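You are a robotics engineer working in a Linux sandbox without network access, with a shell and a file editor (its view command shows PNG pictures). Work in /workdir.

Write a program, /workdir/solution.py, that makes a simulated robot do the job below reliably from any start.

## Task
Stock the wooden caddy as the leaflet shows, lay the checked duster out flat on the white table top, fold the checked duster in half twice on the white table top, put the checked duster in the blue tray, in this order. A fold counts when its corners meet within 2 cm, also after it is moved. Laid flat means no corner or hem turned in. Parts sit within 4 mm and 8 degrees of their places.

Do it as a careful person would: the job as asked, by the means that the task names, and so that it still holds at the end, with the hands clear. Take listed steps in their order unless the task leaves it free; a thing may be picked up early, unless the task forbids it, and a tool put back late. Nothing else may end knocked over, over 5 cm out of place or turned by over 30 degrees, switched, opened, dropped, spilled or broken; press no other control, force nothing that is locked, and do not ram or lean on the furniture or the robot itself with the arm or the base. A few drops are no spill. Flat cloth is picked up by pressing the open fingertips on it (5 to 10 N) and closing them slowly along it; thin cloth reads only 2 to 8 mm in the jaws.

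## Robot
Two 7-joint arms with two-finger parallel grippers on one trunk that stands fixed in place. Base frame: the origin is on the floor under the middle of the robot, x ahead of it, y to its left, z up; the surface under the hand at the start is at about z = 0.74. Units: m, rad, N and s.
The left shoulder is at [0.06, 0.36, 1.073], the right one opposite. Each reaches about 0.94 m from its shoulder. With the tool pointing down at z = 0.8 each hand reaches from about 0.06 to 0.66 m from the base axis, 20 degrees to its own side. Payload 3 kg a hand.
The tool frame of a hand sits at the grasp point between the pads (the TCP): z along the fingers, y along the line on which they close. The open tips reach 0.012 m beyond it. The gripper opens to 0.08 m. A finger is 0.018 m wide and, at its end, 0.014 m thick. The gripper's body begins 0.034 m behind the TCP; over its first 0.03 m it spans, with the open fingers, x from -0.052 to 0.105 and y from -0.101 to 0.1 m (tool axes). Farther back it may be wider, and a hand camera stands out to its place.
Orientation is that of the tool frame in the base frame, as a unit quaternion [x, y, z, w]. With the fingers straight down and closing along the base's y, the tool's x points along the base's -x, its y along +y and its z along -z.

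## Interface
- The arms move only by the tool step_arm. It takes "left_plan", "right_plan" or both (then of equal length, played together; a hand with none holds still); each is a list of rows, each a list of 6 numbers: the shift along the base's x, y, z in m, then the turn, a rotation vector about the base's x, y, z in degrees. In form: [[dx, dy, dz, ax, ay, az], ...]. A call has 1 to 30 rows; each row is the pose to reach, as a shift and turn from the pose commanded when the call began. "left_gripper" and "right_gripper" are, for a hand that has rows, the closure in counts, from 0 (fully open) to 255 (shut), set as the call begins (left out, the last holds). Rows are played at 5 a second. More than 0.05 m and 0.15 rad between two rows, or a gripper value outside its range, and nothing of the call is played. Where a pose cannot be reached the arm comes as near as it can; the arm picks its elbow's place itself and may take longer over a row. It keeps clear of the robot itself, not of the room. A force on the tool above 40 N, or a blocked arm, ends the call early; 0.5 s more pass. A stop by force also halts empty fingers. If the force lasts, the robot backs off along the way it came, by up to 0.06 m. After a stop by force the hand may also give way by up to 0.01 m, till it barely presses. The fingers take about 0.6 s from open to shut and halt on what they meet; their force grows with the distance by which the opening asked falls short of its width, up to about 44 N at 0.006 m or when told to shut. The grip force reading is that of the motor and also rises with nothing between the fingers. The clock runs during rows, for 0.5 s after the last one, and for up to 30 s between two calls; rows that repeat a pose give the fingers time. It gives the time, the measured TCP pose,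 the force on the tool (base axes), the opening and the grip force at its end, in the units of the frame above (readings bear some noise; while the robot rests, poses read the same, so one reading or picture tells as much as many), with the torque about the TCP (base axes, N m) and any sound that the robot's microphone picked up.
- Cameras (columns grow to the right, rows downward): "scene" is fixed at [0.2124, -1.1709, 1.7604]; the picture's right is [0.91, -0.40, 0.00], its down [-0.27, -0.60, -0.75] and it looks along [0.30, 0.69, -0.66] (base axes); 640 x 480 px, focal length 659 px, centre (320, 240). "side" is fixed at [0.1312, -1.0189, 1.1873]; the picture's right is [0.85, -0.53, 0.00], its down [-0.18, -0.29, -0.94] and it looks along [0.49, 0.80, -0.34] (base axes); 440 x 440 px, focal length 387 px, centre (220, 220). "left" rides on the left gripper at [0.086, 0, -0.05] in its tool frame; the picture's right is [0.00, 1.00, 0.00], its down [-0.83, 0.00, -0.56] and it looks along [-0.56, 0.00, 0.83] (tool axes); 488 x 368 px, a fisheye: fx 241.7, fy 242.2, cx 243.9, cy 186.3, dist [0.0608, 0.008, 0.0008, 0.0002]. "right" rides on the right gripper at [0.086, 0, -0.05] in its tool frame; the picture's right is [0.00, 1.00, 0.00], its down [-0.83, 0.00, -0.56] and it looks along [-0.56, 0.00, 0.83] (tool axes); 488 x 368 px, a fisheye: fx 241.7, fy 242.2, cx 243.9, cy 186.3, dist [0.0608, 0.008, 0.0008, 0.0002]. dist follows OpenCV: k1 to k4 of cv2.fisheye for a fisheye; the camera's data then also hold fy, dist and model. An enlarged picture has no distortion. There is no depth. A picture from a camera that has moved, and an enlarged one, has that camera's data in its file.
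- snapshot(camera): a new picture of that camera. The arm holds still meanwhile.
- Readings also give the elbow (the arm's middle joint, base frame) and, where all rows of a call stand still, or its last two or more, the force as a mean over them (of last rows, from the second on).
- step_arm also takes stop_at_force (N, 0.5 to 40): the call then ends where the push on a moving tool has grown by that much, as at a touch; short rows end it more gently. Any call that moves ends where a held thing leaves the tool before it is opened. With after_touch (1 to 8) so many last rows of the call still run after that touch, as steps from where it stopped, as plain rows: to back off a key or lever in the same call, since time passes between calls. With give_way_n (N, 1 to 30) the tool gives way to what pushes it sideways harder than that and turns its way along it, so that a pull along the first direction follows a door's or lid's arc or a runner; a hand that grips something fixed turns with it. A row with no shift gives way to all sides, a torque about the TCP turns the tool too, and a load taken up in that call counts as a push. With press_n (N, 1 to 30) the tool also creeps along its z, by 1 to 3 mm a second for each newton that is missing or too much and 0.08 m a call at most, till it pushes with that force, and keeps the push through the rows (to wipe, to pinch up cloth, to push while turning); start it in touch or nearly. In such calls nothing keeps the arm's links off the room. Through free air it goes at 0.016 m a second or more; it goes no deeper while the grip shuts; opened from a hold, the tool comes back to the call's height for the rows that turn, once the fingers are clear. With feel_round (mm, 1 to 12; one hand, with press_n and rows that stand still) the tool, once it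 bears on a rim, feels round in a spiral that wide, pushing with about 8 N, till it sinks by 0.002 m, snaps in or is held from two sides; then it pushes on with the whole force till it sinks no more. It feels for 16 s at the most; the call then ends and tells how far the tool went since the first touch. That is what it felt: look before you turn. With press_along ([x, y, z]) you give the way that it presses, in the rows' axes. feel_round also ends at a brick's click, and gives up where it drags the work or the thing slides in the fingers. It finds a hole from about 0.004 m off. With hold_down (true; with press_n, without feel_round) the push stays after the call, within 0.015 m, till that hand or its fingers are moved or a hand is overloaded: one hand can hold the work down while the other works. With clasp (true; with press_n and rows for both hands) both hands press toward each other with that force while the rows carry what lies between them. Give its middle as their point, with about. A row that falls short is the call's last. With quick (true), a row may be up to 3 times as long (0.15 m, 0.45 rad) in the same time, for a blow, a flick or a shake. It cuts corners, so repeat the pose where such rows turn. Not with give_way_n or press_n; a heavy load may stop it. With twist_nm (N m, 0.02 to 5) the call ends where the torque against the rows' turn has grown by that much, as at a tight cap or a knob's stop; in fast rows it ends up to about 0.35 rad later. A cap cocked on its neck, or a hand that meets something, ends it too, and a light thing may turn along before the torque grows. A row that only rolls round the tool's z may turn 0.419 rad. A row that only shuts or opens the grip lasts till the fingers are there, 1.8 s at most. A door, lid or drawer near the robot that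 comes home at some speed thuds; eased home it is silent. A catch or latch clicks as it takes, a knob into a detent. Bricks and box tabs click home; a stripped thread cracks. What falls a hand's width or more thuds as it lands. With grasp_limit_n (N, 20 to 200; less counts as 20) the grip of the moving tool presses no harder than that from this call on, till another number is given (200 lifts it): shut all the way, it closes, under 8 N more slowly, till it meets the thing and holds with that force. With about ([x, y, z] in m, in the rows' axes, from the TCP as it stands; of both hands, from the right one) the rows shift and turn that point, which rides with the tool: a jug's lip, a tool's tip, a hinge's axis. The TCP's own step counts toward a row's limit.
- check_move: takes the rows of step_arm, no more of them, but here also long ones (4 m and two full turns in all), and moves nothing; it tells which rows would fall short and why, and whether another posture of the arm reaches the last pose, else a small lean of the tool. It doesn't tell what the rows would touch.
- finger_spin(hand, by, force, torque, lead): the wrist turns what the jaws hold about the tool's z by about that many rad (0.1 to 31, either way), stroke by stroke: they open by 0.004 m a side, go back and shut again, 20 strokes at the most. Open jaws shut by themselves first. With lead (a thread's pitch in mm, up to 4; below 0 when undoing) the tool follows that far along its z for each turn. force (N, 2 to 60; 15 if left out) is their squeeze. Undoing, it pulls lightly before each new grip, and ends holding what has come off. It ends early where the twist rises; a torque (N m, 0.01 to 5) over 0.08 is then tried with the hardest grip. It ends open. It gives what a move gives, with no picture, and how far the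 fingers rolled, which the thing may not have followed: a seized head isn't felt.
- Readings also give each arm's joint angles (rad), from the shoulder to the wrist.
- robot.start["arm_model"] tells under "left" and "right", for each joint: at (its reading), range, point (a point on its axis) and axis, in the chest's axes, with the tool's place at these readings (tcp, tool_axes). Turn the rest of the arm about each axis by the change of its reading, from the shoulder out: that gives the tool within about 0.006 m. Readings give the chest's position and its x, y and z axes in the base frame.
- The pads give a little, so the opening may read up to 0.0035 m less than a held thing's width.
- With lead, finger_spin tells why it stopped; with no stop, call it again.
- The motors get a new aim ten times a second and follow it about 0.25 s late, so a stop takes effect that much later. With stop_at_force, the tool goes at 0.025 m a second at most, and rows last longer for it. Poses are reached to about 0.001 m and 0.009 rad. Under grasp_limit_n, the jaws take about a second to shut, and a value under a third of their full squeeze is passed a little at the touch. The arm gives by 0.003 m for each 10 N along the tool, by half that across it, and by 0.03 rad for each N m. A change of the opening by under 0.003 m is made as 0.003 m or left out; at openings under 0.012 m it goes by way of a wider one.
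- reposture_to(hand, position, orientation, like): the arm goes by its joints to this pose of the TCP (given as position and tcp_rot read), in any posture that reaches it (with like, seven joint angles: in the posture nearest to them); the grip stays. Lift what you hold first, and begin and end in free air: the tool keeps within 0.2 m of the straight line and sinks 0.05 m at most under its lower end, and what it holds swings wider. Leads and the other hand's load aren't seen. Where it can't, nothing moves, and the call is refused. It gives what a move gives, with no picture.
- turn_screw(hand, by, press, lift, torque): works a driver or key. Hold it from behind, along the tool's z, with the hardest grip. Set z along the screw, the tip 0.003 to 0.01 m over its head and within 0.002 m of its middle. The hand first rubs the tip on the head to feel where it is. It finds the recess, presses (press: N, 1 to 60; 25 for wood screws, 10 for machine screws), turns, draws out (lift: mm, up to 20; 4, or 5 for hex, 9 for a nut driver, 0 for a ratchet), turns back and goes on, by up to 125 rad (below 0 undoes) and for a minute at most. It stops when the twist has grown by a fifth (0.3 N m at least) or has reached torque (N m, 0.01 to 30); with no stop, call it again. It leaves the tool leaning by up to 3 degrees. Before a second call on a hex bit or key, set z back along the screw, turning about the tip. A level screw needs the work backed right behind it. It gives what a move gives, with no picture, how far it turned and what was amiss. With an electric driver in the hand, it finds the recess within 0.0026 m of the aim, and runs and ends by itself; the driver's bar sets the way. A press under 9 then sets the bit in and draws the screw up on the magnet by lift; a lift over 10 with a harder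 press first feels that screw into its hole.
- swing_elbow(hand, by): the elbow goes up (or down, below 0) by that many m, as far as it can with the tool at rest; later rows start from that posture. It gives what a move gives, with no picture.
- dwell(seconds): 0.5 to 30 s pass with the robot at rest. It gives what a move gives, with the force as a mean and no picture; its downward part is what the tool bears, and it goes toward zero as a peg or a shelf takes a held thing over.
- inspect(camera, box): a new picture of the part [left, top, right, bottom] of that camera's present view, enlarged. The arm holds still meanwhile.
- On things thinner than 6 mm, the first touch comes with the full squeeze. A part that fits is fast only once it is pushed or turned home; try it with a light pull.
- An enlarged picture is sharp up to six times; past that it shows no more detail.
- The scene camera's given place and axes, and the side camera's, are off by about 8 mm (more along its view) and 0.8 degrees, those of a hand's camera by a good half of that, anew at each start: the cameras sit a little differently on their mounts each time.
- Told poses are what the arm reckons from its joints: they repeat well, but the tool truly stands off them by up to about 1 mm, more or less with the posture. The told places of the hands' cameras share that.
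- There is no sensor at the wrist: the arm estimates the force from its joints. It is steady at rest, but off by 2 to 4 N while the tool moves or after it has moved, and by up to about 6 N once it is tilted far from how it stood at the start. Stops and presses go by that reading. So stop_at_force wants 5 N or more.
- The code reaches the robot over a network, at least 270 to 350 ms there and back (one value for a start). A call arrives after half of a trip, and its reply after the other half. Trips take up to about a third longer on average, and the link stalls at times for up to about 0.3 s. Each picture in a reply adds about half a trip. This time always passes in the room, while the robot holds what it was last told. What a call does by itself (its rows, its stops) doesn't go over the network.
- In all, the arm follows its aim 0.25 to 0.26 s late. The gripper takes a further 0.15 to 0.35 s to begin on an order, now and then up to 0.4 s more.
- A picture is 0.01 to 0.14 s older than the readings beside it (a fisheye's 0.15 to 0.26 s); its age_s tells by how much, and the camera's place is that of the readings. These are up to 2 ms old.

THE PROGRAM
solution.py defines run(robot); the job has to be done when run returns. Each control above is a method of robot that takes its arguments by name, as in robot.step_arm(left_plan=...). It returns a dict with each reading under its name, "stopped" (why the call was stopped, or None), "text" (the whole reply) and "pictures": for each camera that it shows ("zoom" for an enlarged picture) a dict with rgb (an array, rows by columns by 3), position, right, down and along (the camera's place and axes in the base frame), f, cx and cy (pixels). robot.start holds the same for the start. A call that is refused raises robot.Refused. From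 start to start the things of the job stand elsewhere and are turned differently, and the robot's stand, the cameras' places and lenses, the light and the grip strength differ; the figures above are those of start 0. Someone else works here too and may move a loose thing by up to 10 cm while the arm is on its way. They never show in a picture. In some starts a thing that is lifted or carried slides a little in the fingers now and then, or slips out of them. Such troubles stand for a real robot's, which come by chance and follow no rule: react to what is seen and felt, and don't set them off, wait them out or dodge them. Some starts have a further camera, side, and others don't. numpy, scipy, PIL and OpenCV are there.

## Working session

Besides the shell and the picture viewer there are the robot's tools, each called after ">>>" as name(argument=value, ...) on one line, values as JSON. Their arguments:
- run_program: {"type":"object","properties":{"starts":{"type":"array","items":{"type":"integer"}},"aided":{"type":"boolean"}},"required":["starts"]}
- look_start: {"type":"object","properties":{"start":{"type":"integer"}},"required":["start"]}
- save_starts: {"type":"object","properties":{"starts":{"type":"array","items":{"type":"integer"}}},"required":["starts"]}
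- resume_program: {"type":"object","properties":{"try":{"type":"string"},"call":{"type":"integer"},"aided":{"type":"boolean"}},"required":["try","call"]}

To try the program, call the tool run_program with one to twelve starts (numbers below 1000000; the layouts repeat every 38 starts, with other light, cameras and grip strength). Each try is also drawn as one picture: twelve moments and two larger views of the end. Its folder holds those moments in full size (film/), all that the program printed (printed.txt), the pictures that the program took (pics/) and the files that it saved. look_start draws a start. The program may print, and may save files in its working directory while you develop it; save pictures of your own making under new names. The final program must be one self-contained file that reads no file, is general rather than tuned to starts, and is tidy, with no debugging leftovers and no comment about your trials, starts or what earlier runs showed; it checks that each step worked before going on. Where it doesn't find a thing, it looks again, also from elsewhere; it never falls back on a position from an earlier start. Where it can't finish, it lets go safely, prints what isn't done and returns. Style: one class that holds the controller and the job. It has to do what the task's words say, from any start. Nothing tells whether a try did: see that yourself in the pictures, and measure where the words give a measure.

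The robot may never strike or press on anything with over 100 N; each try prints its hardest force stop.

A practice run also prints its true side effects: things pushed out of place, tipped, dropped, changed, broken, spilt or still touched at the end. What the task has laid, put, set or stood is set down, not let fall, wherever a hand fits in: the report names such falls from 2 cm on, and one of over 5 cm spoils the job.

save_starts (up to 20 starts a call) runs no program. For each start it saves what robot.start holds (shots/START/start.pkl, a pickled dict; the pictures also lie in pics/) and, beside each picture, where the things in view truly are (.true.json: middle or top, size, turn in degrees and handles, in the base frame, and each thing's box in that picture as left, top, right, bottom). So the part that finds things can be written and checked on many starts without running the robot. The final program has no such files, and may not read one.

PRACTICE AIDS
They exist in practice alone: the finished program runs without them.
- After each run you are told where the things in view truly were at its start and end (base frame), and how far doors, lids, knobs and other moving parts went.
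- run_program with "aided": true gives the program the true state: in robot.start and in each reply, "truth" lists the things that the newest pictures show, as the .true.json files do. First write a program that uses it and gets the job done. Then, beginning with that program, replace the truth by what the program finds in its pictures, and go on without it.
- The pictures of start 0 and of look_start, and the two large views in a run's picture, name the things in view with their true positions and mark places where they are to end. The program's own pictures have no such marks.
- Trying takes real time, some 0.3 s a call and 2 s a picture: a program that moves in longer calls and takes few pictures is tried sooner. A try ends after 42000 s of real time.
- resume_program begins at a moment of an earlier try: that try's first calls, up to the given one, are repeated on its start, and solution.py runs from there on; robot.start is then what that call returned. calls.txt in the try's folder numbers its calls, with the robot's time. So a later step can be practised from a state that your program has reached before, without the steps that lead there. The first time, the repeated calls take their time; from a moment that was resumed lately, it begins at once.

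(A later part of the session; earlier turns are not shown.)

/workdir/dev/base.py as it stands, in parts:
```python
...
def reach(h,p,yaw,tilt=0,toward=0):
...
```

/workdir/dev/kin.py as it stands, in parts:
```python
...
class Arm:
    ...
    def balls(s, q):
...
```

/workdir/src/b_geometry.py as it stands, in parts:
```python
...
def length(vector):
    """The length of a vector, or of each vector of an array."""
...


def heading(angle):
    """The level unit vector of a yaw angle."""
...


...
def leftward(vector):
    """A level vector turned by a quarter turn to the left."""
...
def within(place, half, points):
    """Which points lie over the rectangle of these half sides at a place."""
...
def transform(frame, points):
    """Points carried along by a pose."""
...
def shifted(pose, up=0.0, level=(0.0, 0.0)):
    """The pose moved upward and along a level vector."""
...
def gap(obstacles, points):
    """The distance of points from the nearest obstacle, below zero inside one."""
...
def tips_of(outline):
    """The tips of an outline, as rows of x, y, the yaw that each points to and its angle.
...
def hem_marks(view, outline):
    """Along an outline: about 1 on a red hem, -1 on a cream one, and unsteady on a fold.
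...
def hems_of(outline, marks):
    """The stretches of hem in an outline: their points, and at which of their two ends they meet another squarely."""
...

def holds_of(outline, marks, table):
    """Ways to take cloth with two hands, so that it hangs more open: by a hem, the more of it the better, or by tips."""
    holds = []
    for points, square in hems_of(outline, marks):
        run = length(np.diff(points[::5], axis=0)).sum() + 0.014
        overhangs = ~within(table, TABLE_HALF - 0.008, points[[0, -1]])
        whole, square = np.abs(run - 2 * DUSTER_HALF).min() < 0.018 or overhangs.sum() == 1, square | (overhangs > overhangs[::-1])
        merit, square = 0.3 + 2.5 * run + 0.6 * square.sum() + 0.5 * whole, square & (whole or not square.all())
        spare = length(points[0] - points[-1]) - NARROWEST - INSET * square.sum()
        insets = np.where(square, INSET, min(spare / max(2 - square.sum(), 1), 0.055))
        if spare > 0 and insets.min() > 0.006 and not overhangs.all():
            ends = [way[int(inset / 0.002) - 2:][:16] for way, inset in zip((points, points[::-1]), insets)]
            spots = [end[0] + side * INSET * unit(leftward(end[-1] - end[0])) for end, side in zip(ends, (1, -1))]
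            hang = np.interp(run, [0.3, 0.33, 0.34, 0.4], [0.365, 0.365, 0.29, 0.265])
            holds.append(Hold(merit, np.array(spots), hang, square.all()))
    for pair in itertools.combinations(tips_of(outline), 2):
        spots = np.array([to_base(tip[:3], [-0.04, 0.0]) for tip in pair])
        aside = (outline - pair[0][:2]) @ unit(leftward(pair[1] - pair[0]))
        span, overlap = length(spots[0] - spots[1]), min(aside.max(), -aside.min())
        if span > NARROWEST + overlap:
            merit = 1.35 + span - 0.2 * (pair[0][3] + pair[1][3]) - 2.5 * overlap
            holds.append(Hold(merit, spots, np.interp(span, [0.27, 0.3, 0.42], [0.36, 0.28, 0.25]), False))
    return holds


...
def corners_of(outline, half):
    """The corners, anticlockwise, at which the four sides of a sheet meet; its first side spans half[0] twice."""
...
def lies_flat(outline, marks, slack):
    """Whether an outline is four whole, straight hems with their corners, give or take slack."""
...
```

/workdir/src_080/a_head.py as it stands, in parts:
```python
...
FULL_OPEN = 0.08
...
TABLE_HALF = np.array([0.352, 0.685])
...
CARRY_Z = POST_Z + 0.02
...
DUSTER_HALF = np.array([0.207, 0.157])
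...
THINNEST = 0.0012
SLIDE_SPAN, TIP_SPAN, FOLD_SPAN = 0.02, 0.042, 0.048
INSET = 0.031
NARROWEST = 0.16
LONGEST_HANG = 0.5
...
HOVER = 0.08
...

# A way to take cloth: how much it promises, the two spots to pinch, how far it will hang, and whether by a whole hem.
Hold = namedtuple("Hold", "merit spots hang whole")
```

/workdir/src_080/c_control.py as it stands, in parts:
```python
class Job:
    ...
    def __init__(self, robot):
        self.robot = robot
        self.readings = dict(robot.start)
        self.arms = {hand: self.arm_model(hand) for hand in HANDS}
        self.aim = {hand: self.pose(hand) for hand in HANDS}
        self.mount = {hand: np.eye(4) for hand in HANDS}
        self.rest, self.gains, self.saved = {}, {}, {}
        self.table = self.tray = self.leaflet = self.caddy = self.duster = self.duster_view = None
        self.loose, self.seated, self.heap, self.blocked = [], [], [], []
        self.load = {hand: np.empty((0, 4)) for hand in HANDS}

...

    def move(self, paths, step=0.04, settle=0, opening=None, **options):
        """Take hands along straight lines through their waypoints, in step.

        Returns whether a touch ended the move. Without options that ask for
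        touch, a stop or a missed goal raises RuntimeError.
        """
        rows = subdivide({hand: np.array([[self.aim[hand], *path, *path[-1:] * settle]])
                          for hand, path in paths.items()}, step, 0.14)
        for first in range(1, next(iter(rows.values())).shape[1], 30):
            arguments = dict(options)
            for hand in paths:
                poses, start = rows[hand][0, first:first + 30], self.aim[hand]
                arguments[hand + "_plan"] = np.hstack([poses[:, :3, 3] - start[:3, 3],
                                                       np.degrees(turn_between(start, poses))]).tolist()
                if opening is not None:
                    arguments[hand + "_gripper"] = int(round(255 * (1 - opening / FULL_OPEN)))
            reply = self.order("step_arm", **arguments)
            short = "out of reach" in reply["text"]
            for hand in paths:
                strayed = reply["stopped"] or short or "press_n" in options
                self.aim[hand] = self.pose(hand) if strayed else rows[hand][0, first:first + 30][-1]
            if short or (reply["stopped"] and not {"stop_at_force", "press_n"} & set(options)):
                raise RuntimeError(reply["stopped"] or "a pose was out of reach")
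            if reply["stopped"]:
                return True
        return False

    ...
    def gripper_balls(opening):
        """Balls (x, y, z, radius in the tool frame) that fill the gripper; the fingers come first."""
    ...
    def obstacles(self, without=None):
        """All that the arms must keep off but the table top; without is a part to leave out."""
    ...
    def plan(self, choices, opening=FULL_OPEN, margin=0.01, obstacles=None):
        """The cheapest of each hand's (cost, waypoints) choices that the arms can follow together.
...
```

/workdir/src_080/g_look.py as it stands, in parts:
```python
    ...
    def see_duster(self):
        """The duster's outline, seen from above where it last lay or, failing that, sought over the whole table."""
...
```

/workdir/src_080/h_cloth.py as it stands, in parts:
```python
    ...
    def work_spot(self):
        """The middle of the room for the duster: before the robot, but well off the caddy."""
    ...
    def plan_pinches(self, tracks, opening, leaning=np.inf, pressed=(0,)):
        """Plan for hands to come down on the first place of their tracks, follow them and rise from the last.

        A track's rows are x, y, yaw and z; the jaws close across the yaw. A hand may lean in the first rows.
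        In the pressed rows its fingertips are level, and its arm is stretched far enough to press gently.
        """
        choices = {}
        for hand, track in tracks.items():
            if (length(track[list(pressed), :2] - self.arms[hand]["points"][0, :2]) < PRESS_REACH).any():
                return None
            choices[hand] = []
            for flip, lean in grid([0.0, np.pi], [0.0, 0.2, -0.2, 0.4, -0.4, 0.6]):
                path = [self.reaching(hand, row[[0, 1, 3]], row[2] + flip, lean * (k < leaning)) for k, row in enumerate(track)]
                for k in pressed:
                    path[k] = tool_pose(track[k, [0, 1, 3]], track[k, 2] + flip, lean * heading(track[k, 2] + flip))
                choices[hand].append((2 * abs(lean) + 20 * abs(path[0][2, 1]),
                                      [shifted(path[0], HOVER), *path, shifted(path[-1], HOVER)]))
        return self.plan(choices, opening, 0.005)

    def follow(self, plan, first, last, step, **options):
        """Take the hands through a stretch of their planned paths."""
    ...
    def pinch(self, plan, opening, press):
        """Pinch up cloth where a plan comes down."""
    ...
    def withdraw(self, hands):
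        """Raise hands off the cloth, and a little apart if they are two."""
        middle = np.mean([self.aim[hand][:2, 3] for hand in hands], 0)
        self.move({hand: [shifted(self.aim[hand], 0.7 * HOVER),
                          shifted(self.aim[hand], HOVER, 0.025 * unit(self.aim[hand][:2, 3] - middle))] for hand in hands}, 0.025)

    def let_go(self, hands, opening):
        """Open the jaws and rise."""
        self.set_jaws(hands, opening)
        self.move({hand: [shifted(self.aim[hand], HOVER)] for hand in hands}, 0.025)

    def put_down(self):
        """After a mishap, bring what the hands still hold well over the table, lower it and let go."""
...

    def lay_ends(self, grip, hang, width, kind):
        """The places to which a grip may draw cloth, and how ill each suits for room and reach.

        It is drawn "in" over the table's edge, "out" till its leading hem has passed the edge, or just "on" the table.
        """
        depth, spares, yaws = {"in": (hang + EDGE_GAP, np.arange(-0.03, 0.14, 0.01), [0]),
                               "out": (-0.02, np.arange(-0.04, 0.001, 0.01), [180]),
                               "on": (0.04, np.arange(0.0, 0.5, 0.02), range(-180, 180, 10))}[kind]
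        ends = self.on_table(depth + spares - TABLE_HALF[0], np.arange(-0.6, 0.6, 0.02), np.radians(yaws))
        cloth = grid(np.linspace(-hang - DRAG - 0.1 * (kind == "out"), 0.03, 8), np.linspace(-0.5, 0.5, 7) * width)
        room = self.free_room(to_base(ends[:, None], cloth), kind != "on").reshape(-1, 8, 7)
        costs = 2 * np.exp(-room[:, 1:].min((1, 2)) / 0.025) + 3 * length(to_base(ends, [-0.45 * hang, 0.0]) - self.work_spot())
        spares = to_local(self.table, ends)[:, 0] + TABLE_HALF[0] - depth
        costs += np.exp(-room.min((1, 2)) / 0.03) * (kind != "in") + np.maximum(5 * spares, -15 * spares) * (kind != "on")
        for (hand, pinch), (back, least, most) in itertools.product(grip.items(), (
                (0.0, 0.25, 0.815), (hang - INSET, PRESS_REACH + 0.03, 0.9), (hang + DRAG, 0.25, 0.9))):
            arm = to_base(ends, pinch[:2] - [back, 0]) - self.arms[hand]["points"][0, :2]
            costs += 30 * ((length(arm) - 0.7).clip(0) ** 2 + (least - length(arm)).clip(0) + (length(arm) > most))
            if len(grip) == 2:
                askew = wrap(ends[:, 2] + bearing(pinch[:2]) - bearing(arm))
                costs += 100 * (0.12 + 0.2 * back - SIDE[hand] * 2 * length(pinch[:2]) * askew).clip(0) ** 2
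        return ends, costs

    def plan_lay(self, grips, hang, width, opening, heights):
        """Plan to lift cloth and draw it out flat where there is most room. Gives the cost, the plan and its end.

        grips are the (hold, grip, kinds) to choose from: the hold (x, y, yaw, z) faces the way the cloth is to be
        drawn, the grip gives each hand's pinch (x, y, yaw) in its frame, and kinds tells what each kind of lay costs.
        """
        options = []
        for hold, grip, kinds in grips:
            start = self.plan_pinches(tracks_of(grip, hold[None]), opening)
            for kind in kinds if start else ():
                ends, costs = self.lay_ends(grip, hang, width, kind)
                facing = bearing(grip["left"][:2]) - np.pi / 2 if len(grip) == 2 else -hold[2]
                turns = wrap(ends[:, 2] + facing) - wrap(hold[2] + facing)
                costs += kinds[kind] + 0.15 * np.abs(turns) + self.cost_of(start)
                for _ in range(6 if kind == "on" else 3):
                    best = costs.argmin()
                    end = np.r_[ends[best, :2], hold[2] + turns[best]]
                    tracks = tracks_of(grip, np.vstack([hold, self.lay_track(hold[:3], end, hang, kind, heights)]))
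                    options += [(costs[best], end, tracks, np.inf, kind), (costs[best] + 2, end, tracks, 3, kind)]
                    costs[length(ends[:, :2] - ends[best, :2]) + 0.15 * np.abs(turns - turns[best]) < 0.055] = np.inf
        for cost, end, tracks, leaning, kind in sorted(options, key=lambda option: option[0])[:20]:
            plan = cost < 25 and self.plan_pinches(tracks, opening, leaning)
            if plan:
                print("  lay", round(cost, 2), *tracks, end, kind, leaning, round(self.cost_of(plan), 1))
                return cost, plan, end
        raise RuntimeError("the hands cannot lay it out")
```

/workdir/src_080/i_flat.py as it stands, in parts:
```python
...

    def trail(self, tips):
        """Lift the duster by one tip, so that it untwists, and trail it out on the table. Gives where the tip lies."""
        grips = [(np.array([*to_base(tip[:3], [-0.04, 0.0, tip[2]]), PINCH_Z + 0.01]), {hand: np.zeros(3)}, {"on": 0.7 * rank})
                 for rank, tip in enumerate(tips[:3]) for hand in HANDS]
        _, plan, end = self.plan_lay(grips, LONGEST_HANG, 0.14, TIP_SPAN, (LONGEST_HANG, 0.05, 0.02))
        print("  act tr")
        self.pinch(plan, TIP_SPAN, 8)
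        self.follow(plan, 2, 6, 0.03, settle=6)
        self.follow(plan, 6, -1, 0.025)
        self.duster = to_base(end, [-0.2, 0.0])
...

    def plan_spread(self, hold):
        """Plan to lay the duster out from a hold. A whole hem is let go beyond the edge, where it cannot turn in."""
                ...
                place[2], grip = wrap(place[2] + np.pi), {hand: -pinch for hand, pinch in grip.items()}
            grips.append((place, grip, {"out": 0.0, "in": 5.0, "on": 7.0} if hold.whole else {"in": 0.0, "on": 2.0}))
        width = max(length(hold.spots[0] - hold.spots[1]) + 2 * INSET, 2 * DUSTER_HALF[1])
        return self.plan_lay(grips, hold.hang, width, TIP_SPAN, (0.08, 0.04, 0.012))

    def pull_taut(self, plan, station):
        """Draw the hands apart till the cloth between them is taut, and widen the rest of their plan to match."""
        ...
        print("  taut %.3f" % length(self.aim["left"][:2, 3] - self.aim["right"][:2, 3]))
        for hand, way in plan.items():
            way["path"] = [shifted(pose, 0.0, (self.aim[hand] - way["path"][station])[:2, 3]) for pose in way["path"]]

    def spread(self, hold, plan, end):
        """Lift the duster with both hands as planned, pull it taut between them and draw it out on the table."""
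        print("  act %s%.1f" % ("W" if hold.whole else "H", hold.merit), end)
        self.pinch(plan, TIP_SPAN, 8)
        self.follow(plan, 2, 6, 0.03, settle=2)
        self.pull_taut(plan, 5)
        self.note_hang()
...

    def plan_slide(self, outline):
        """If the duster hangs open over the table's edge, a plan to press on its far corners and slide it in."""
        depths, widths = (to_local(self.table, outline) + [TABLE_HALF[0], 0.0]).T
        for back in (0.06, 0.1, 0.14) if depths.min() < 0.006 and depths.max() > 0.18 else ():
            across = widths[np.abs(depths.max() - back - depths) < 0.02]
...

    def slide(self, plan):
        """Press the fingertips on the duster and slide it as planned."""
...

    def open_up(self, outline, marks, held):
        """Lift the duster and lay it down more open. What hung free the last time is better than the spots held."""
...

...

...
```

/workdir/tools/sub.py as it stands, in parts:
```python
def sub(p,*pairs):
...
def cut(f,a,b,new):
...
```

View /workdir/view/a.png

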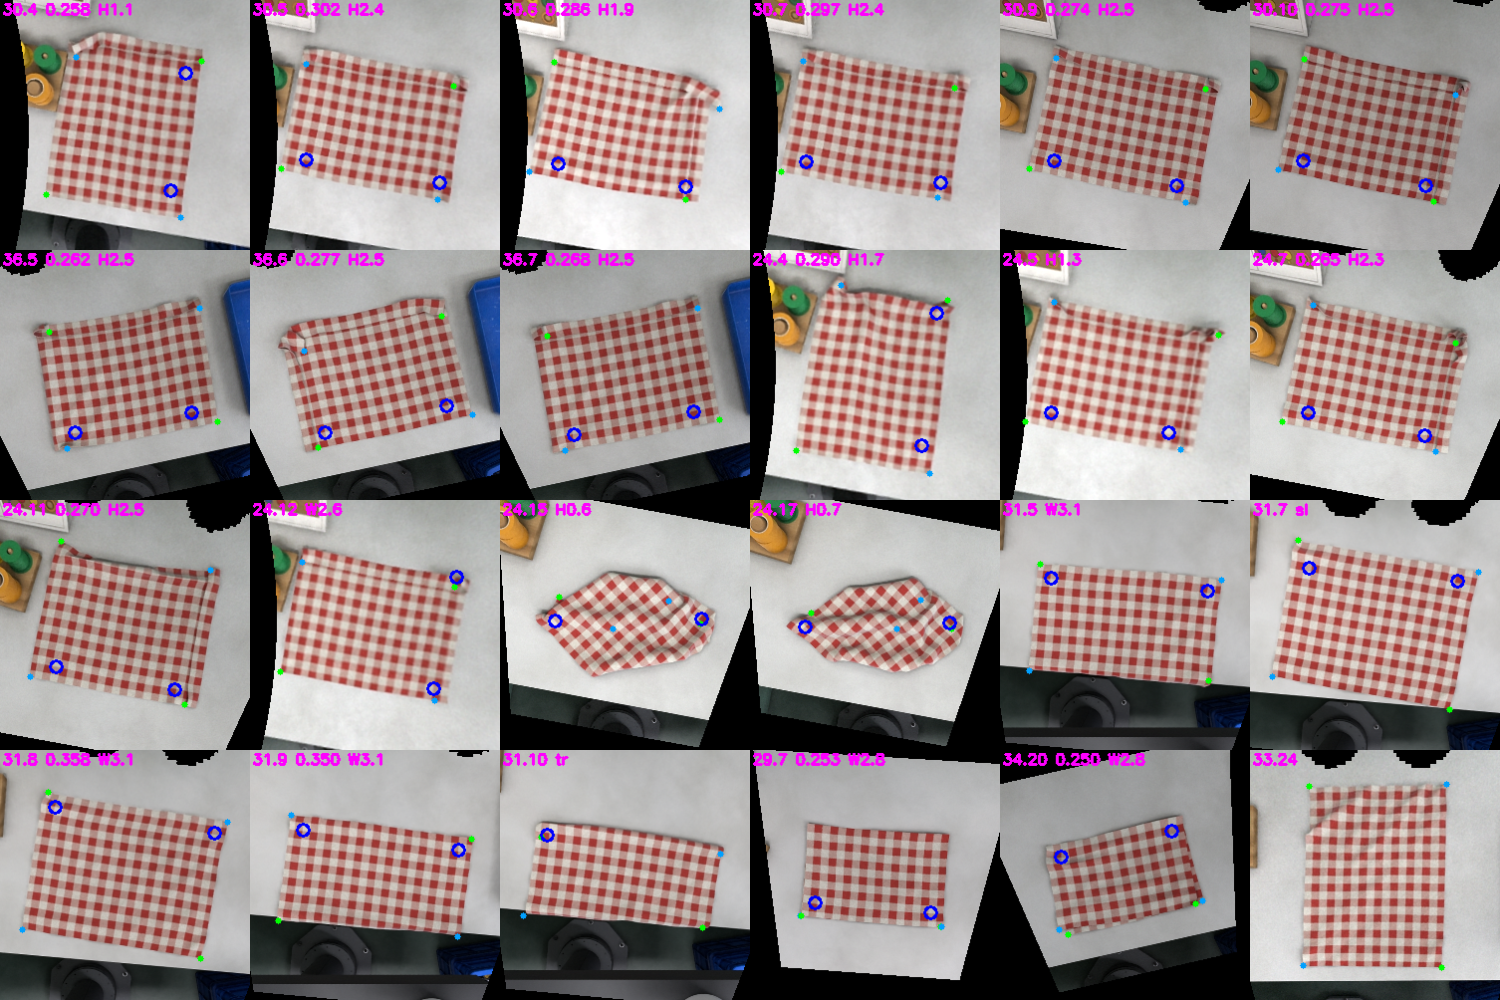

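```bash
cd /workdir && for r in runs/080_*; do echo $r $(grep '^#' $r/log.txt | tail -1 | cut -c1-22) $(grep -B1 'STAGE stocked' $r/log.txt | head -1 | cut -c1-18) $(stat -c %y $r/log.txt | cut -c12-19); done; cat dev/d4.py; ls dev; grep -B3 "out of reach" runs/080_start{28,29,33}/log.txt | cut -c18-230
```

```text
runs/080_start24 #594 1423.7/2770 snap sits [ 2.26 -1 12:13:36
runs/080_start26 #414 823.6/1717 insp r sits [-0.164 -0 11:56:02
runs/080_start27 #571 1313.6/2659 insp sits [0.4809 0.3 12:11:28
runs/080_start28 #558 1315.4/2824 insp sits [ 0.0865 -0 12:14:13
runs/080_start29 #605 1407.8/2810 insp sits [-0.0922 -0 12:14:14
runs/080_start30 #620 1488.0/3006 snap sits [ 0.6239 -0 12:17:14
runs/080_start31 #488 1103.3/1867 snap sits [0.0589 0.5 11:58:33
runs/080_start32 #391 788.4/1623 repo sits [ 0.373 -0 11:54:10
runs/080_start33 #621 1460.3/2895 insp sits [ 0.515 -0 12:15:39
runs/080_start34 #581 1346.2/2763 snap sits [0.816 1.2 12:13:13
runs/080_start35 #591 1412.9/2882 insp sits [ 0.5321 -0 12:15:09
runs/080_start36 #555 1300.1/2833 snap sits [0.7806 0.7 12:14:39
def stretch(job,C):
    l,r=(C[0]+C[3])/2,(C[1]+C[2])/2; u=unit(l-r); v=unit(C[0]-C[3])*0.04
    T={h:np.array([[*(p+v-s*0.045*u),bearing(u),PINCH_Z+0.008]]) for h,p,s in zip(HANDS,(l,r),(1,-1))}
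    plan=job.plan_pinches(T,0.08,pressed=()); job.come_down(plan,0.08)
    job.bear_down(plan,7,shifts={h:SIDE[h]*u*0.02 for h in HANDS}); job.ease_off(plan,7); job.withdraw(plan)
def quad(job):
    C=corners_of(job.see_duster(),np.array([0.157,0.1035])); return np.roll(C,-np.argmin(C[:,0]-C[:,1]),0)
def peek(job,P,h):
    job.order('inspect',camera=h,box=[144,60,344,260]); return to_local([*P[0],bearing(P[1]-P[0])],TC(job))*1000
def trial(job,span,press,steps=1,ins=(0.015,0.036)):
    C=quad(job); D=TC(job)
    if sorted(length(D-np.roll(D,1,0)))[2]<0.305: stretch(job,C); C=quad(job)
    near,far=(C[0]+C[1])/2,(C[2]+C[3])/2; u=unit(far-near); n=leftward(u)
    spots=np.array([near+ins[0]*u,far-ins[1]*u]); plans=[]; X0=to_local([*spots[0],bearing(u)],TC(job))*1000
    pairs=[sorted((i,(i+1)%4),key=lambda k:X0[k,1]) for i in range(4) if X0[i,1]*X0[(i+1)%4,1]<0]; pairs.sort(key=lambda p:-TC(job)[p,2].sum())
    show=lambda X:' '.join('%s %d,%d'%(n,X[i,1]-X0[i,1],X0[j,1]-X[j,1]) for n,(i,j) in zip('TB',pairs))
    for w in (1,-1):
        hold,grip=job.ridge_grip(*spots[::w]); plans.append(job.plan_pinches(tracks_of(grip,np.array([hold,hold+[0,0,0,0.045]])),span))
    plan=job.cheapest(plans); h=min(HANDS,key=lambda h:plan[h]['path'][1][0,3]); job.come_down(plan,span)
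    push={"press_n": press, "press_along": [0, 0, -1]}; job.nudge(dict.fromkeys(plan, (0, 0)), settle=4, **push)
    for o in np.linspace(span,0,steps+1)[1:]:
        if not 0<o<0.012: job.set_jaws(plan,o,grasp_limit_n=200,**push)
    job.ease_off(plan,press); p=peek(job,spots,h); w=[job.opening(k) for k in (h,OTHER[h])]
    print('  TENT s%d p%d n%d i%d'%(span*1000,press,steps,ins[0]*1000),'start',[(round(X0[i,1]),round(X0[j,1])) for i,j in pairs],'pinch',show(p),w)
    job.unpinch(plan,span,press)
def run(robot):
    job=resume(robot)
    try:
        for a in ((0.04,25),(0.048,5),(0.048,12,5),(0.08,6),(0.08,12),(0.08,25),(0.08,12,8),(0.048,25),(0.048,12,1,(0.006,0.036)),(0.048,12,1,(0.028,0.022)),(0.04,12),(0.08,12,1,(0.006,0.036))):
            trial(job,*a)
        job.see_duster()
    except Exception: traceback.print_exc(file=sys.stdout)
base.py
c1.py
c10.py
c11.py
c12.py
c13.py
c14.py
c15.py
c16.py
c17.py
c18.py
c19.py
c2.py
c20.py
c21.py
c22.py
c23.py
c3.py
c4.py
c5.py
c6.py
c7.py
c8.py
c9.py
cam.py
d1.py
d2.py
d3.py
d4.py
e1.py
e10.py
e11.py
e12.py
e2.py
e3.py
e4.py
e5.py
e6.py
e7.py
e8.py
e9.py
f1.py
f2.py
f3.py
f4.py
f5.py
h.py
hook.py
kin.py
r1.py
r2.py
r3.py
r4.py
states.py
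log.txt-#298 615.4/1195 step  l n1 p[0.6868, -0.115, 0.7661] f[0.9, -1.6, 0.5] w0.0247 r n1 p[0.6673, -0.3941, 0.7659] f[-0.9, -0.3, -0.1] w0.0247  
log.txt-#299 616.4/1200 step  l n1 p[0.6866, -0.1151, 0.772] f[0.1, -2.0, 0.0] w0.0247 r n1 p[0.6673, -0.394, 0.7721] f[-0.2, 0.0, -0.6] w0.0247  
log.txt-#300 618.2/1202 step  l n5 p[0.7263, -0.1179, 0.772] f[0.7, -0.9, 0.0] w0.0247 r n5 p[0.7168, -0.3975, 0.7715] f[0.7, 0.0, -0.5] w0.0247  
log.txt:Trouble with the duster: a pose was out of reach

log.txt-#485 1107.4/2309 step  l n1 p[0.687, -0.1147, 0.7662] f[1.9, -0.5, -1.0] w0.0238 r n1 p[0.6679, -0.3941, 0.7662] f[-1.9, 0.1, -0.9] w0.0238  
log.txt-#486 1108.4/2311 step  l n1 p[0.6864, -0.1147, 0.7711] f[2.5, -0.8, -3.2] w0.0238 r n1 p[0.6676, -0.3942, 0.7715] f[-0.5, 0.7, -1.8] w0.0238  
log.txt-#487 1110.2/2315 step  l n5 p[0.7172, -0.1166, 0.7718] f[0.7, -0.8, -0.4] w0.0238 r n5 p[0.7073, -0.3968, 0.7716] f[-0.2, -0.2, -1.8] w0.0238  
log.txt:Trouble with the duster: a pose was out of reach
```

```bash
cd /workdir && grep -n "  DUSTER 8 " -A22 runs/080_start31/log.txt | cut -c1-210 | grep -v "  lay"; grep -n "  DUSTER 12 " -A14 runs/080_start31/log.txt | cut -c1-200| grep -v "  lay"; grep -B2 -h "force" runs/080_start{27,29,33}/log.txt | grep -B2 "[4-9][0-9]\.*[0-9]* N" | cut -c1-260
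```

```text
441:  DUSTER 8 [[0.619, -0.41], [0.312, -0.35], [0.378, 0.051], [0.686, -0.006]] adj [313. 406. 313. 410.] 0.75 0.99
442-  lies [-1.  4. 11.  1. 12.  5.] [ 1.04  0.92 -0.88 -0.99]
443-  holds 2.78W 3.05W 2.78W 3.03W 1.09 0.57 0.98 0.97 0.55 1.06
445-  act W3.1 [ 0.276  -0.2195  3.0558]
446-#344 748.4/1412 repo  l n0 p[0.6519, -0.0227, 0.8406] f[0.7, 0.8, 1.1] w0.0198 dq 0.03 
447-#345 749.8/1412 repo  r n0 p[0.4752, -0.1767, 1.2121] f[1.0, 1.2, 0.9] w0.0198 dq 0.00 
448-#346 752.3/1414 repo  r n0 p[0.5946, -0.3812, 0.8414] f[-0.6, 0.5, 2.4] w0.0198 dq 0.02 
449-#347 754.9/1416 step  l n6 p[0.6519, -0.023, 0.7613] f[1.0, 0.9, 1.7] w0.0416 r n6 p[0.5947, -0.3808, 0.7612] f[-1.1, 0.3, 3.0] w0.0419  
450-#348 756.8/1420 step  l n5 p[0.6525, -0.0234, 0.7538] f[0.1, -0.2, 6.8] w0.0419 r n5 p[0.5949, -0.3808, 0.7549] f[0.4, 1.2, 2.2] w0.0419  press_n 
451-  MOVED checked duster [0.5, -0.177, 0.741] [0.513, -0.179, 0.742] None None tilt None
452-#349 762.6/1439 step  l n1 p[0.6529, -0.0239, 0.7538] f[1.9, 0.4, 8.9] w0.0029 r n1 p[0.5955, -0.3806, 0.7543] f[0.4, 1.6, 7.6] w0.0026  press_n 
453-#350 764.5/1445 step  l n3 p[0.6514, -0.0228, 0.758] f[1.8, 0.3, 0.1] w0.0022 r n3 p[0.594, -0.381, 0.7598] f[-0.1, 0.1, 0.6] w0.0026  
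454-#351 768.4/1458 step  l n15 p[0.6159, -0.0664, 1.0337] f[1.2, 1.3, -0.3] w0.0022 r n15 p[0.5849, -0.4281, 1.0345] f[0.1, 1.1, 2.1] w0.0026  
455-#352 769.8/1463 step  l n13 p[0.6148, -0.0624, 1.0338] f[1.8, -1.0, 0.3] w0.0022 r n13 p[0.5847, -0.4312, 1.0344] f[-0.6, 2.8, 1.0] w0.0026  stop_at_force stopped in row 3 (right hand): the force on the too
456-#353 770.9/1465 step  l n1 p[0.6156, -0.068, 1.0335] f[2.2, 1.3, -0.6] w0.0022 r n1 p[0.5849, -0.4269, 1.0343] f[-0.2, -0.5, 1.4] w0.0026  
457-  taut 0.358
458-#354 775.8/1485 step  l n19 p[0.3514, -0.0449, 0.8036] f[2.0, 0.5, 0.4] w0.0022 r n19 p[0.3203, -0.4033, 0.8037] f[0.7, 0.9, 2.1] w0.0026  
459-  MOVED checked duster [0.43, -0.231, 0.752] [0.373, -0.229, 0.742] None None tilt None
460-#355 778.4/1497 step  l n9 p[0.292, -0.0405, 0.7657] f[2.8, 1.2, -0.5] w0.0022 r n9 p[0.2613, -0.398, 0.7661] f[-0.1, 0.3, 1.4] w0.0026  
461-  MOVED checked duster [0.373, -0.229, 0.742] [0.373, -0.229, 0.728] None None tilt None
462-#356 779.9/1502 step  l n1 p[0.2924, -0.0402, 0.7657] f[2.2, 1.1, 0.1] w0.0422 r n1 p[0.2599, -0.3979, 0.7682] f[0.4, -0.6, 1.8] w0.0374  stopped in row 1 (right hand): the force on the tool passed its limi
463-Trouble in laying the duster out: stopped in row 1 (right hand): the force on the tool passed its limit at 53 N (the readings are from after the stop); the commanded pose is now the measured one
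531:  DUSTER 12 [[0.447, -0.395], [0.282, -0.357], [0.309, 0.048], [0.48, 0.005]] adj [202. 407. 194. 401.] 0.756 0.64
532-  lies [   4. -124.    8. -103.   12.    5.] [-0.06  0.87  0.32 -0.98]
533-  holds 1.06 0.58 0.66 0.93
535-  act H0.7 [ 0.399  -0.1899 -3.2273]
536-#402 889.0/1693 repo  r n0 p[0.3324, -0.5467, 1.0402] f[1.2, 1.1, 1.3] w0.0419 dq 0.01 
537-#403 891.4/1694 repo  l n0 p[0.5258, 0.0284, 1.0177] f[-0.3, 2.8, 1.3] w0.0422 dq 0.15 
538-#404 893.4/1695 step  l n4 p[0.4954, 0.1029, 1.0375] f[1.6, 1.2, 0.6] w0.0422 r n4 p[0.3329, -0.5462, 1.0595] f[-0.1, -0.4, 1.3] w0.0419  
539-#405 896.2/1697 step  l n4 p[0.4647, 0.1766, 1.0578] f[1.0, -0.2, 1.0] w0.0422 r n4 p[0.3328, -0.5461, 1.0802] f[0.5, -0.1, 0.0] w0.0419  
540-#406 899.0/1700 step  l n4 p[0.4347, 0.2505, 1.0776] f[1.9, 0.0, -0.3] w0.0422 r n4 p[0.3329, -0.5458, 1.1001] f[0.1, 0.9, 0.2] w0.0419  
541-Trouble in laying the duster out: the arms have no free way
542-#407 901.1/1701 repo  l n0 p[0.3903, 0.3596, 1.0403] f[0.8, 0.2, 0.9] w0.0422 dq 0.00 
543-#408 903.8/1702 repo  r n0 p[0.397, -0.1822, 1.1426] f[0.3, -0.8, 0.9] w0.0419 dq 0.01 
544-#409 903.8/1703 snap right  
545-#410 903.8/1704 insp right  
#245 471.8/646 step  l n6 p[0.5146, 0.3291, 0.7613] f[2.3, -0.9, -0.9] w0.0422 r n6 p[0.5715, -0.0969, 0.7609] f[-0.1, 0.5, 0.8] w0.043  
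#246 473.6/652 step  l n5 p[0.5152, 0.329, 0.7552] f[2.4, -0.4, 4.5] w0.0422 r n5 p[0.5712, -0.0977, 0.7522] f[-1.9, -1.4, 4.4] w0.043  press_n 
#247 475.3/660 step  l n1 p[0.5153, 0.329, 0.7555] f[1.6, -0.9, 1.6] w0.0022 r n1 p[0.5714, -0.097, 0.7522] f[0.3, 1.4, 0.0] w0.0034  press_n stopped in row 1 (right hand): the force on the tool passed its limit at 40 N (the readings are from after the stop); 
--
  MOVED checked duster [0.412, -0.255, 0.759] [0.361, -0.256, 0.748] None None tilt None
#508 1167.3/2413 step  l n9 p[0.2947, -0.0941, 0.7649] f[1.6, -1.5, 1.4] w0.0072 r n9 p[0.2764, -0.3639, 0.7658] f[-0.3, 0.5, 1.0] w0.0036  
#509 1168.8/2418 step  l n1 p[0.295, -0.0937, 0.7651] f[1.1, -0.8, -0.4] w0.0421 r n1 p[0.2745, -0.3632, 0.7679] f[-0.7, 0.2, 3.7] w0.036  stopped in row 1 (right hand): the force on the tool passed its limit at 46 N (the readings are from after the stop); the
Trouble in laying the duster out: stopped in row 1 (right hand): the force on the tool passed its limit at 46 N (the readings are from after the stop); the commanded pose is now the measured one
--
#437 980.5/2035 step  l n18 p[0.7378, 0.0516, 0.804] f[1.5, -2.8, 0.5] w0.0032 r n18 p[0.738, -0.4371, 0.8047] f[0.8, 1.5, -0.3] w0.0024  
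  MOVED checked duster [0.716, -0.193, 0.771] [0.773, -0.191, 0.757] None None tilt None
#438 983.3/2051 step  l n9 p[0.8009, 0.053, 0.7916] f[1.4, -2.3, 0.7] w0.0032 r n9 p[0.7981, -0.4358, 0.7698] f[-0.1, 2.7, -0.6] w0.0024  stopped in row 9 (left hand): the force on the tool passed its limit at 41 N (the readings are from after the stop); the c
Trouble in laying the duster out: stopped in row 9 (left hand): the force on the tool passed its limit at 41 N (the readings are from after the stop); the commanded pose is now the measured one
--
#555 1307.5/2633 repo  r n0 p[0.5096, -0.2586, 0.8415] f[1.9, 0.4, 2.1] w0.0416 dq 0.05 
#556 1309.5/2635 step  l n6 p[0.7332, 0.0642, 0.7604] f[2.5, -1.7, 1.7] w0.0422 r n6 p[0.5098, -0.2584, 0.7611] f[0.5, -0.8, 0.1] w0.0416  
#557 1311.2/2639 step  l n5 p[0.7341, 0.0633, 0.7571] f[0.8, -1.7, 2.4] w0.0421 r n5 p[0.5092, -0.2585, 0.7519] f[0.4, -0.6, -1.2] w0.0416  press_n stopped in row 5 (right hand): the force on the tool passed its limit at 40 N (the readings are from after the s
#558 1313.1/2645 step  l n1 p[0.7352, 0.0623, 0.757] f[0.7, -1.2, 4.9] w0.0027 r n1 p[0.5098, -0.2583, 0.7522] f[1.0, -1.6, -0.6] w0.0033  press_n stopped in row 1 (right hand): the force on the tool passed its limit at 40 N (the readings are from after the st
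```

```bash
cd /workdir && cat > tools/fing.py <<'E'
import sys,glob,re
for r in sorted(glob.glob(sys.argv[1])):
    seg=[]
    for l in open(r+'/log.txt'):
        if l.startswith('  DUSTER'): k=l.split()[1]; seg=[]; act=''
        elif l.startswith('  act'): act=l.split()[1]; seg=['']
        elif l.startswith('#') and seg and (len(seg)>1 or 'press_n' in l): seg.append(' '.join('z%s f%s w%s'%(p.split(',')[2][4:7],f.split(', ')[2],w[3:]) for p,f,w in re.findall(r' p\[(.*?)\] f\[(.*?)\] w(\S+)',l)))
        elif l.startswith('Trouble in laying') and 'fingers' in l: print(r[14:],k,act,' | '.join(seg[2:4]+seg[4:][-1:]))
E
python3 tools/fing.py 'runs/080_*'; grep "  DUSTER 9 " -A20 runs/080_start31/log.txt | grep -v "lay\|MOVED" | tail -6 | cut -c1-170; python3 tools/seq.py 6 250 080_start27 21 22 080_start28 10 12 080_start29 19 21
```

```text
24 5 H1.3 z562 f6.8 w02 z538 f5.9 w | z607 f-1.2 w02 z598 f0.3 w
24 6 H0.9 z546 f8.5 w z566 f7.2 w044 | z582 f-0.6 w003 z623 f1.0 w031
24 12 W2.6 z565 f8.1 w037 z565 f8.2 w071 | z611 f1.0 w024 z628 f-0.2 w065 | z337 f-1.0 w024 z341 f0.4 w
24 15 H0.6 z563 f7.6 w044 z556 f7.4 w | z614 f-1.0 w044 z615 f0.2 w
24 17 H0.7 z547 f8.4 w068 z563 f7.1 w | z614 f1.1 w044 z637 f0.9 w
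24 19 H0.6 z57 f7.8 w051 z555 f9.5 w | z618 f0.5 w048 z609 f-0.6 w
27 21 H0.8 z558 f8.5 w013 z565 f7.4 w007 | z601 f-2.3 w01 z608 f-0.9 w005
27 22 tr z579 f7.9 w | z591 f-1.6 w
27 23 H0.8 z559 f7.9 w z562 f8.1 w02 | z598 f-1.7 w z61 f-0.6 w02
28 10 tr z552 f9.1 w | z605 f0.2 w
28 12 tr z552 f7.8 w | z602 f-2.0 w
29 19 tr z547 f8.4 w | z601 f0.3 w
29 21 H0.9 z533 f8.3 w022 z562 f9.3 w | z582 f0.6 w022 z601 f-0.2 w
29 23 H0.9 z531 f8.6 w023 z562 f8.1 w | z581 f-0.2 w023 z606 f-0.1 w
31 5 W3.1 z538 f7.0 w029 z541 f8.7 w | z594 f-0.6 w026 z605 f0.7 w
31 10 tr z552 f7.7 w | z629 f1.4 w
31 11 tr z557 f3.0 w | z65 f0.1 w
34 11 H2.0 z579 f8.2 w043 z593 f7.2 w059 | z646 f2.2 w043 z639 f-3.1 w055 | z341 f0.3 w043 z345 f-2.5 w
#373 818.7/1577 step  l n1 p[0.6204, -0.012, 1.0337] f[1.9, 0.6, 0.1] w0.0022 r n1 p[0.5898, -0.363, 1.0339] f[1.0, -0.5, 1.8] w0.0022  
  taut 0.350
#374 823.4/1595 step  l n19 p[0.3562, 0.01, 0.8021] f[1.3, 0.4, 0.0] w0.0022 r n19 p[0.3251, -0.3399, 0.8036] f[0.8, 0.0, 1.6] w0.0022  
#375 826.0/1605 step  l n9 p[0.2964, 0.0155, 0.7647] f[0.7, 1.2, 0.0] w0.0022 r n9 p[0.2661, -0.3351, 0.7655] f[1.1, 0.1, 3.2] w0.0022  
#376 827.7/1610 step  l n1 p[0.2963, 0.0156, 0.7649] f[0.7, 0.7, -0.1] w0.0422 r n1 p[0.2606, -0.335, 0.7667] f[-12.6, 2.1, 10.2] w0.0403  
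#377 829.4/1614 step  l n4 p[0.296, 0.0157, 0.8444] f[1.0, 1.0, -0.2] w0.0422 r n4 p[0.2658, -0.3347, 0.8456] f[1.6, 1.6, 0.6] w0.0422  
```

View /workdir/view/a.png

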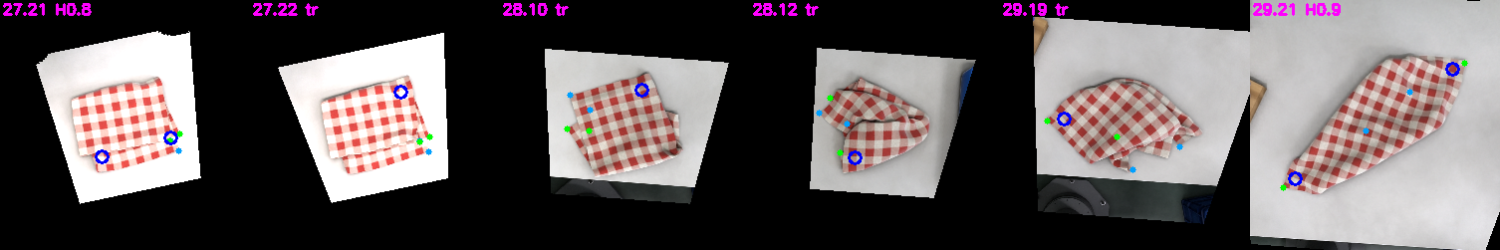

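```bash
cd /workdir && python3 - <<'E'
exec(open('tools/sub.py').read())
sub('a_head.py','''# A way to take cloth: how much it promises, the two spots to pinch, how far it will hang, and whether by a whole hem.
Hold = namedtuple("Hold", "merit spots hang whole")''','''# A way to take cloth: how much it promises, the two spots to pinch, how far it will hang, and whether nearly open.
Hold = namedtuple("Hold", "merit spots hang opened")''',
'SLIDE_SPAN, TIP_SPAN, FOLD_SPAN = 0.02, 0.042, 0.048\n','SLIDE_SPAN, TIP_SPAN, FOLD_SPAN = 0.02, 0.042, 0.048\nRETRY_SPANS = (TIP_SPAN, 0.07, 0.052, FULL_OPEN)\n')
sub('b_geometry.py','''    holds = []
    for points, square in hems_of(outline, marks):''','''    holds = []
    opened = share_open(outline) > 0.7 and within(table, TABLE_HALF + 0.002, outline).mean() > 0.9
    for points, square in hems_of(outline, marks):''',
'hang, square.all()))','hang, opened and run > 0.295))',
'''def holds_of(''','''def share_open(outline):
    """The share of the whole duster that an outline takes in."""
    return cv2.contourArea(np.float32(outline)) / np.prod(2 * DUSTER_HALF)


def holds_of(''')
sub('c_control.py','def move(self, paths, step=0.04, settle=0, opening=None, **options):','def move(self, paths, step=0.04, settle=0, opening=None, exact=True, **options):',
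'''touch, a stop or a missed goal raises RuntimeError.''','''touch, a stop raises RuntimeError, and so does a missed goal of an exact move.''',
'if short or (reply["stopped"] and not','if (short and exact) or (reply["stopped"] and not',
'''        self.load = {''','''        self.dice = np.random.default_rng(0)
        self.load = {''')
sub('h_cloth.py','''- middle))] for hand in hands}, 0.025)''','''- middle))] for hand in hands}, 0.025, exact=False)''',
'''        self.move({hand: [shifted(self.aim[hand], HOVER)] for hand in hands}, 0.025)''','''        self.move({hand: [shifted(self.aim[hand], HOVER)] for hand in hands}, 0.025, exact=False)''',
'''                for k in pressed:
''','''                path = [shifted(pose, 0.035 * abs(pose[2, 1])) for pose in path]
                for k in pressed:
''',
'def lay_ends(self, grip, hang, width, kind):','def lay_ends(self, grip, hang, width, kind, goal):',
'and how ill each suits for room and reach.','and how ill each suits for room, reach and its goal.',
'- self.work_spot())\n','- goal)\n',
'def plan_lay(self, grips, hang, width, opening, heights):','def plan_lay(self, grips, hang, width, opening, heights, goal=None):',
'self.lay_ends(grip, hang, width, kind)','self.lay_ends(grip, hang, width, kind, self.work_spot() if goal is None else goal)')
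sub('i_flat.py','def trail(self, tips):','def trail(self, tips, span):',' Gives where the tip lies.','',
'0.14, TIP_SPAN, (LONGEST','0.14, span, (LONGEST',
'''        self.pinch(plan, TIP_SPAN, 8)
        self.follow(plan, 2, 6, 0.03, settle=6)''','''        self.pinch(plan, span, 8)
        self.follow(plan, 2, 6, 0.03, settle=6)''',
'def plan_spread(self, hold):','def plan_spread(self, hold, span):','if hold.whole else {"in"','if hold.opened else {"in"',
'width, TIP_SPAN, (0.08','width, span, (0.08',
'def spread(self, hold, plan, end):','def spread(self, hold, plan, end, span):','"W" if hold.whole','"W" if hold.opened',
'self.pinch(plan, TIP_SPAN, 8)','self.pinch(plan, span, 8)','(0.06, 0.1, 0.14) if','(0.06, 0.035, 0.1, 0.14) if',
'''        for hand, way in plan.items():
            way["path"] = [shifted(pose, 0.0, (self.aim[hand] - way["path"][station])[:2, 3]) for pose in way["path"]]
''','''        balls, choices = self.gripper_balls(TIP_SPAN), []
        for aside in np.arange(-0.08, 0.09, 0.02):
            paths = {hand: [shifted(pose, 0.0, (self.aim[hand] - way["path"][station])[:2, 3] + aside * leftward(heading(end[2])))
                            for pose in way["path"]] for hand, way in plan.items()}
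            centres = np.array([transform(pose, balls[:, :3]) for path in paths.values() for pose in path[station:]])
            choices.append((min((gap(self.obstacles(), centres) - balls[:, 3]).min(), 0.01) - 0.01 * abs(aside), paths))
        for hand, path in max(choices, key=lambda choice: choice[0])[1].items():
            plan[hand]["path"] = path
''','def pull_taut(self, plan, station):','def pull_taut(self, plan, station, end):','self.pull_taut(plan, 5)','self.pull_taut(plan, 5, end)')
cut('src/i_flat.py','    def open_up(',None,'''    def open_up(self, outline, marks, held, misses):
        """Lift the duster and lay it down more open. What hung free the last time is better than the spots held.

        After misses the choice is left more to chance, and the jaws open wider.
        """
        def doubt(spots):
            return sum(length(spots - spot).min() < 0.07 for spot in held) ** 2 + 2 * misses * self.dice.random()

        best, most, span = None, 0.3, RETRY_SPANS[misses % len(RETRY_SPANS)]
        holds = [hold._replace(merit=hold.merit - 0.16 * doubt(hold.spots))
                 for hold in holds_of(outline, marks, self.table) if not self.folded]
        print("  holds", *["%.2f%s" % (hold.merit, "W" * int(hold.opened)) for hold in holds])
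        for hold in sorted(holds, key=lambda hold: -hold.merit):
            if hold.merit > most + 0.1:
                with suppress(RuntimeError):
                    cost, *how = self.plan_spread(hold, span)
                    if hold.merit - 0.08 * cost > most:
                        best, most = (hold, *how), hold.merit - 0.08 * cost
        if best is not None:
            self.spread(*best, span)
        else:
            tips = sorted(tips_of(outline), key=lambda tip: tip[3] + doubt(tip[:2]) - 10 * length(tip[:2] - self.duster))
            self.trail(tips, FULL_OPEN if self.folded else span)
        self.folded = False

    def lay_flat(self):
        """Open the duster up till it lies flat. Gives its corners."""
        held, misses = [], 0
        for attempt in range(self.rounds):
            outline = self.see_duster()
            marks, inward = hem_marks(self.duster_view, outline), misses < 2 and self.plan_slide(outline)
            if not inward and lies_flat(outline, marks, 0.0005 * max(attempt - 8, 0)):
                print("  flat True")
                return corners_of(outline, DUSTER_HALF)
            try:
                if inward:
                    self.slide(inward)
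                else:
                    self.open_up(outline, marks, held, misses)
                held, misses = [pose[:2, 3] for pose in self.aim.values() if pose[2, 3] < CARRY_Z + HOVER and not inward], 0
            except RuntimeError as trouble:
                print(f"Trouble in laying the duster out: {trouble}")
                self.put_down()
                misses += 1
        raise RuntimeError("it would not lie flat")

''')
sub('c_control.py','''        self.dice = ''','''        self.folded = False
        self.dice = ''')
E
ls tools; sed -n 1,75p src/d_see.py
```

```text
brief.sh
build.sh
choose.py
close.sh
corn.py
corn2.py
dry.py
dust.py
fing.py
hem.py
hem2.py
hist.py
last.sh
layouts.py
lib.py
mont.py
outl.py
pz.py
seq.py
show.py
spikes.py
sq.py
states.py
strays.py
sub.py
truth.py
use.sh
white.py
why.py
zm.py
zs.py
    # ------------------------------------------------------------ seeing

    def view_of(self, picture, camera):
        """A white-balanced picture with its camera's data, the robot's own parts blanked out as NaN."""
        image = picture["rgb"].astype(np.float32)
        if camera not in self.gains:
            pixels = image[::4, ::4].reshape(-1, 3)
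            pale = pixels[(pixels.min(1) > 0.72 * pixels.max(1)) & (pixels.max(1) < 250)]
            self.gains[camera] = 170 / np.median(pale[pale[:, 0] >= np.percentile(pale[:, 0], 35)], 0)
        told = rigid(np.transpose([picture[axis] for axis in ("right", "down", "along")]), picture["position"])
        view = {"camera": camera, "told": told, "frame": told, "tool": self.pose(camera) if camera in HANDS else None,
                "focal": np.array([picture["f"], picture.get("fy", picture["f"])]),
                "centre": np.array([picture["cx"], picture["cy"]]) - 0.5, "dist": picture.get("dist"),
                "image": image * self.gains[camera]}
        view["whole"] = view["image"].copy()
        self.remount(view)
        rows, columns = image.shape[:2]
        lines = sight_lines(view, np.stack(np.meshgrid(np.arange(1.5, columns, 4), np.arange(1.5, rows, 4)), -1))
        hidden = np.zeros(lines.shape[:2], bool)
        for hand in HANDS:
            centres, radii = self.body(hand, self.joints(hand)[None], self.opening(hand))
            offsets, radii = centres[0] - view["frame"][:3, 3], 1.15 * radii + 0.003
            apart = length(offsets) > np.maximum(1.2 * radii, 0.06)
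            widths = np.sqrt(1 - (radii[apart] / length(offsets[apart])) ** 2)
            hidden |= (lines @ unit(offsets[apart]).T > widths).any(-1)
        hidden = cv2.resize(hidden.astype(np.uint8), (columns, rows), interpolation=cv2.INTER_NEAREST)
        blank = ndimage.binary_dilation(ndimage.binary_erosion(image.max(-1) == 0, iterations=2), iterations=6)
        view["image"][(hidden > 0) | blank] = np.nan
        return view

    def remount(self, view):
        """Set a hand camera's view to where that camera is known to sit."""
        if view["tool"] is not None:
            view["frame"] = view["tool"] @ self.mount[view["camera"]] @ np.linalg.inv(view["tool"]) @ view["told"]

    def look(self, camera):
        """A new view from a camera."""
        return self.view_of(self.order("snapshot", camera=camera)["pictures"][camera], camera)

    def enlarge(self, view, point, reach):
        """A new, enlarged view of what lies within reach of a point in a hand camera's last view."""
        half = reach * view["focal"][0] / length(point - view["frame"][:3, 3])
        box = np.clip(project(view, point) + [[-half], [half]], 0, view["image"].shape[1::-1])
        reply = self.order("inspect", camera=view["camera"], box=np.round(box).astype(int).ravel().tolist())
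        return self.view_of(reply["pictures"]["zoom"], view["camera"])

    def viewpoints(self, hand, target, height, yaw=None, slant=0.3):
        """Choices of poses whose camera, height above a point, sees it from about slant off the vertical."""
        outward = bearing(target[:2] - self.arms[hand]["points"][0, :2])
        wanted = self.table[2] if yaw is None else yaw
        choices = []
        for turn, extra, tilt in grid([0, -0.4, 0.4, -0.8, 0.8], [0, 0.15, 0.3, 0.45], [0, 0.25, 0.5]):
            ahead = heading(wanted + turn)
            eye = at_height(target[:2] - height * np.tan(slant + extra) * ahead, TABLE_Z + height)
            pose = camera_pose(eye, wanted + turn, tilt * heading(outward) + (slant + extra - 0.45) * ahead)
            choices.append((abs(turn) + 3 * extra + 3 * tilt + 30 * max(0.25 - pose[0, 3], 0), [pose]))
        return choices

    def look_at(self, target, height, hands=HANDS, margin=0.025, **how):
        """A view of a point of the table from the hand camera that gets there best, or None."""
        plans = [self.plan({hand: self.viewpoints(hand, target, height, **how)}, margin=margin) for hand in hands]
        costs = [plan[hand]["cost"] + length(target[:2] - self.arms[hand]["points"][0, :2]) if plan else np.inf
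                 for hand, plan in zip(hands, plans)]
        for k in np.argsort(costs)[:np.isfinite(costs).sum()]:
            with suppress(RuntimeError):
                self.take_up(plans[k])
                return self.look(hands[k])
        return None

    @staticmethod
    def track_features(views, centre):
        """The pixels (views x features, NaN if lost) of small features of the things about a centre."""
        step, level = 0.001, TABLE_Z + 0.025
        raster = level_grid(centre, 0.26, step, level)
        pictures, valid = [], []
```

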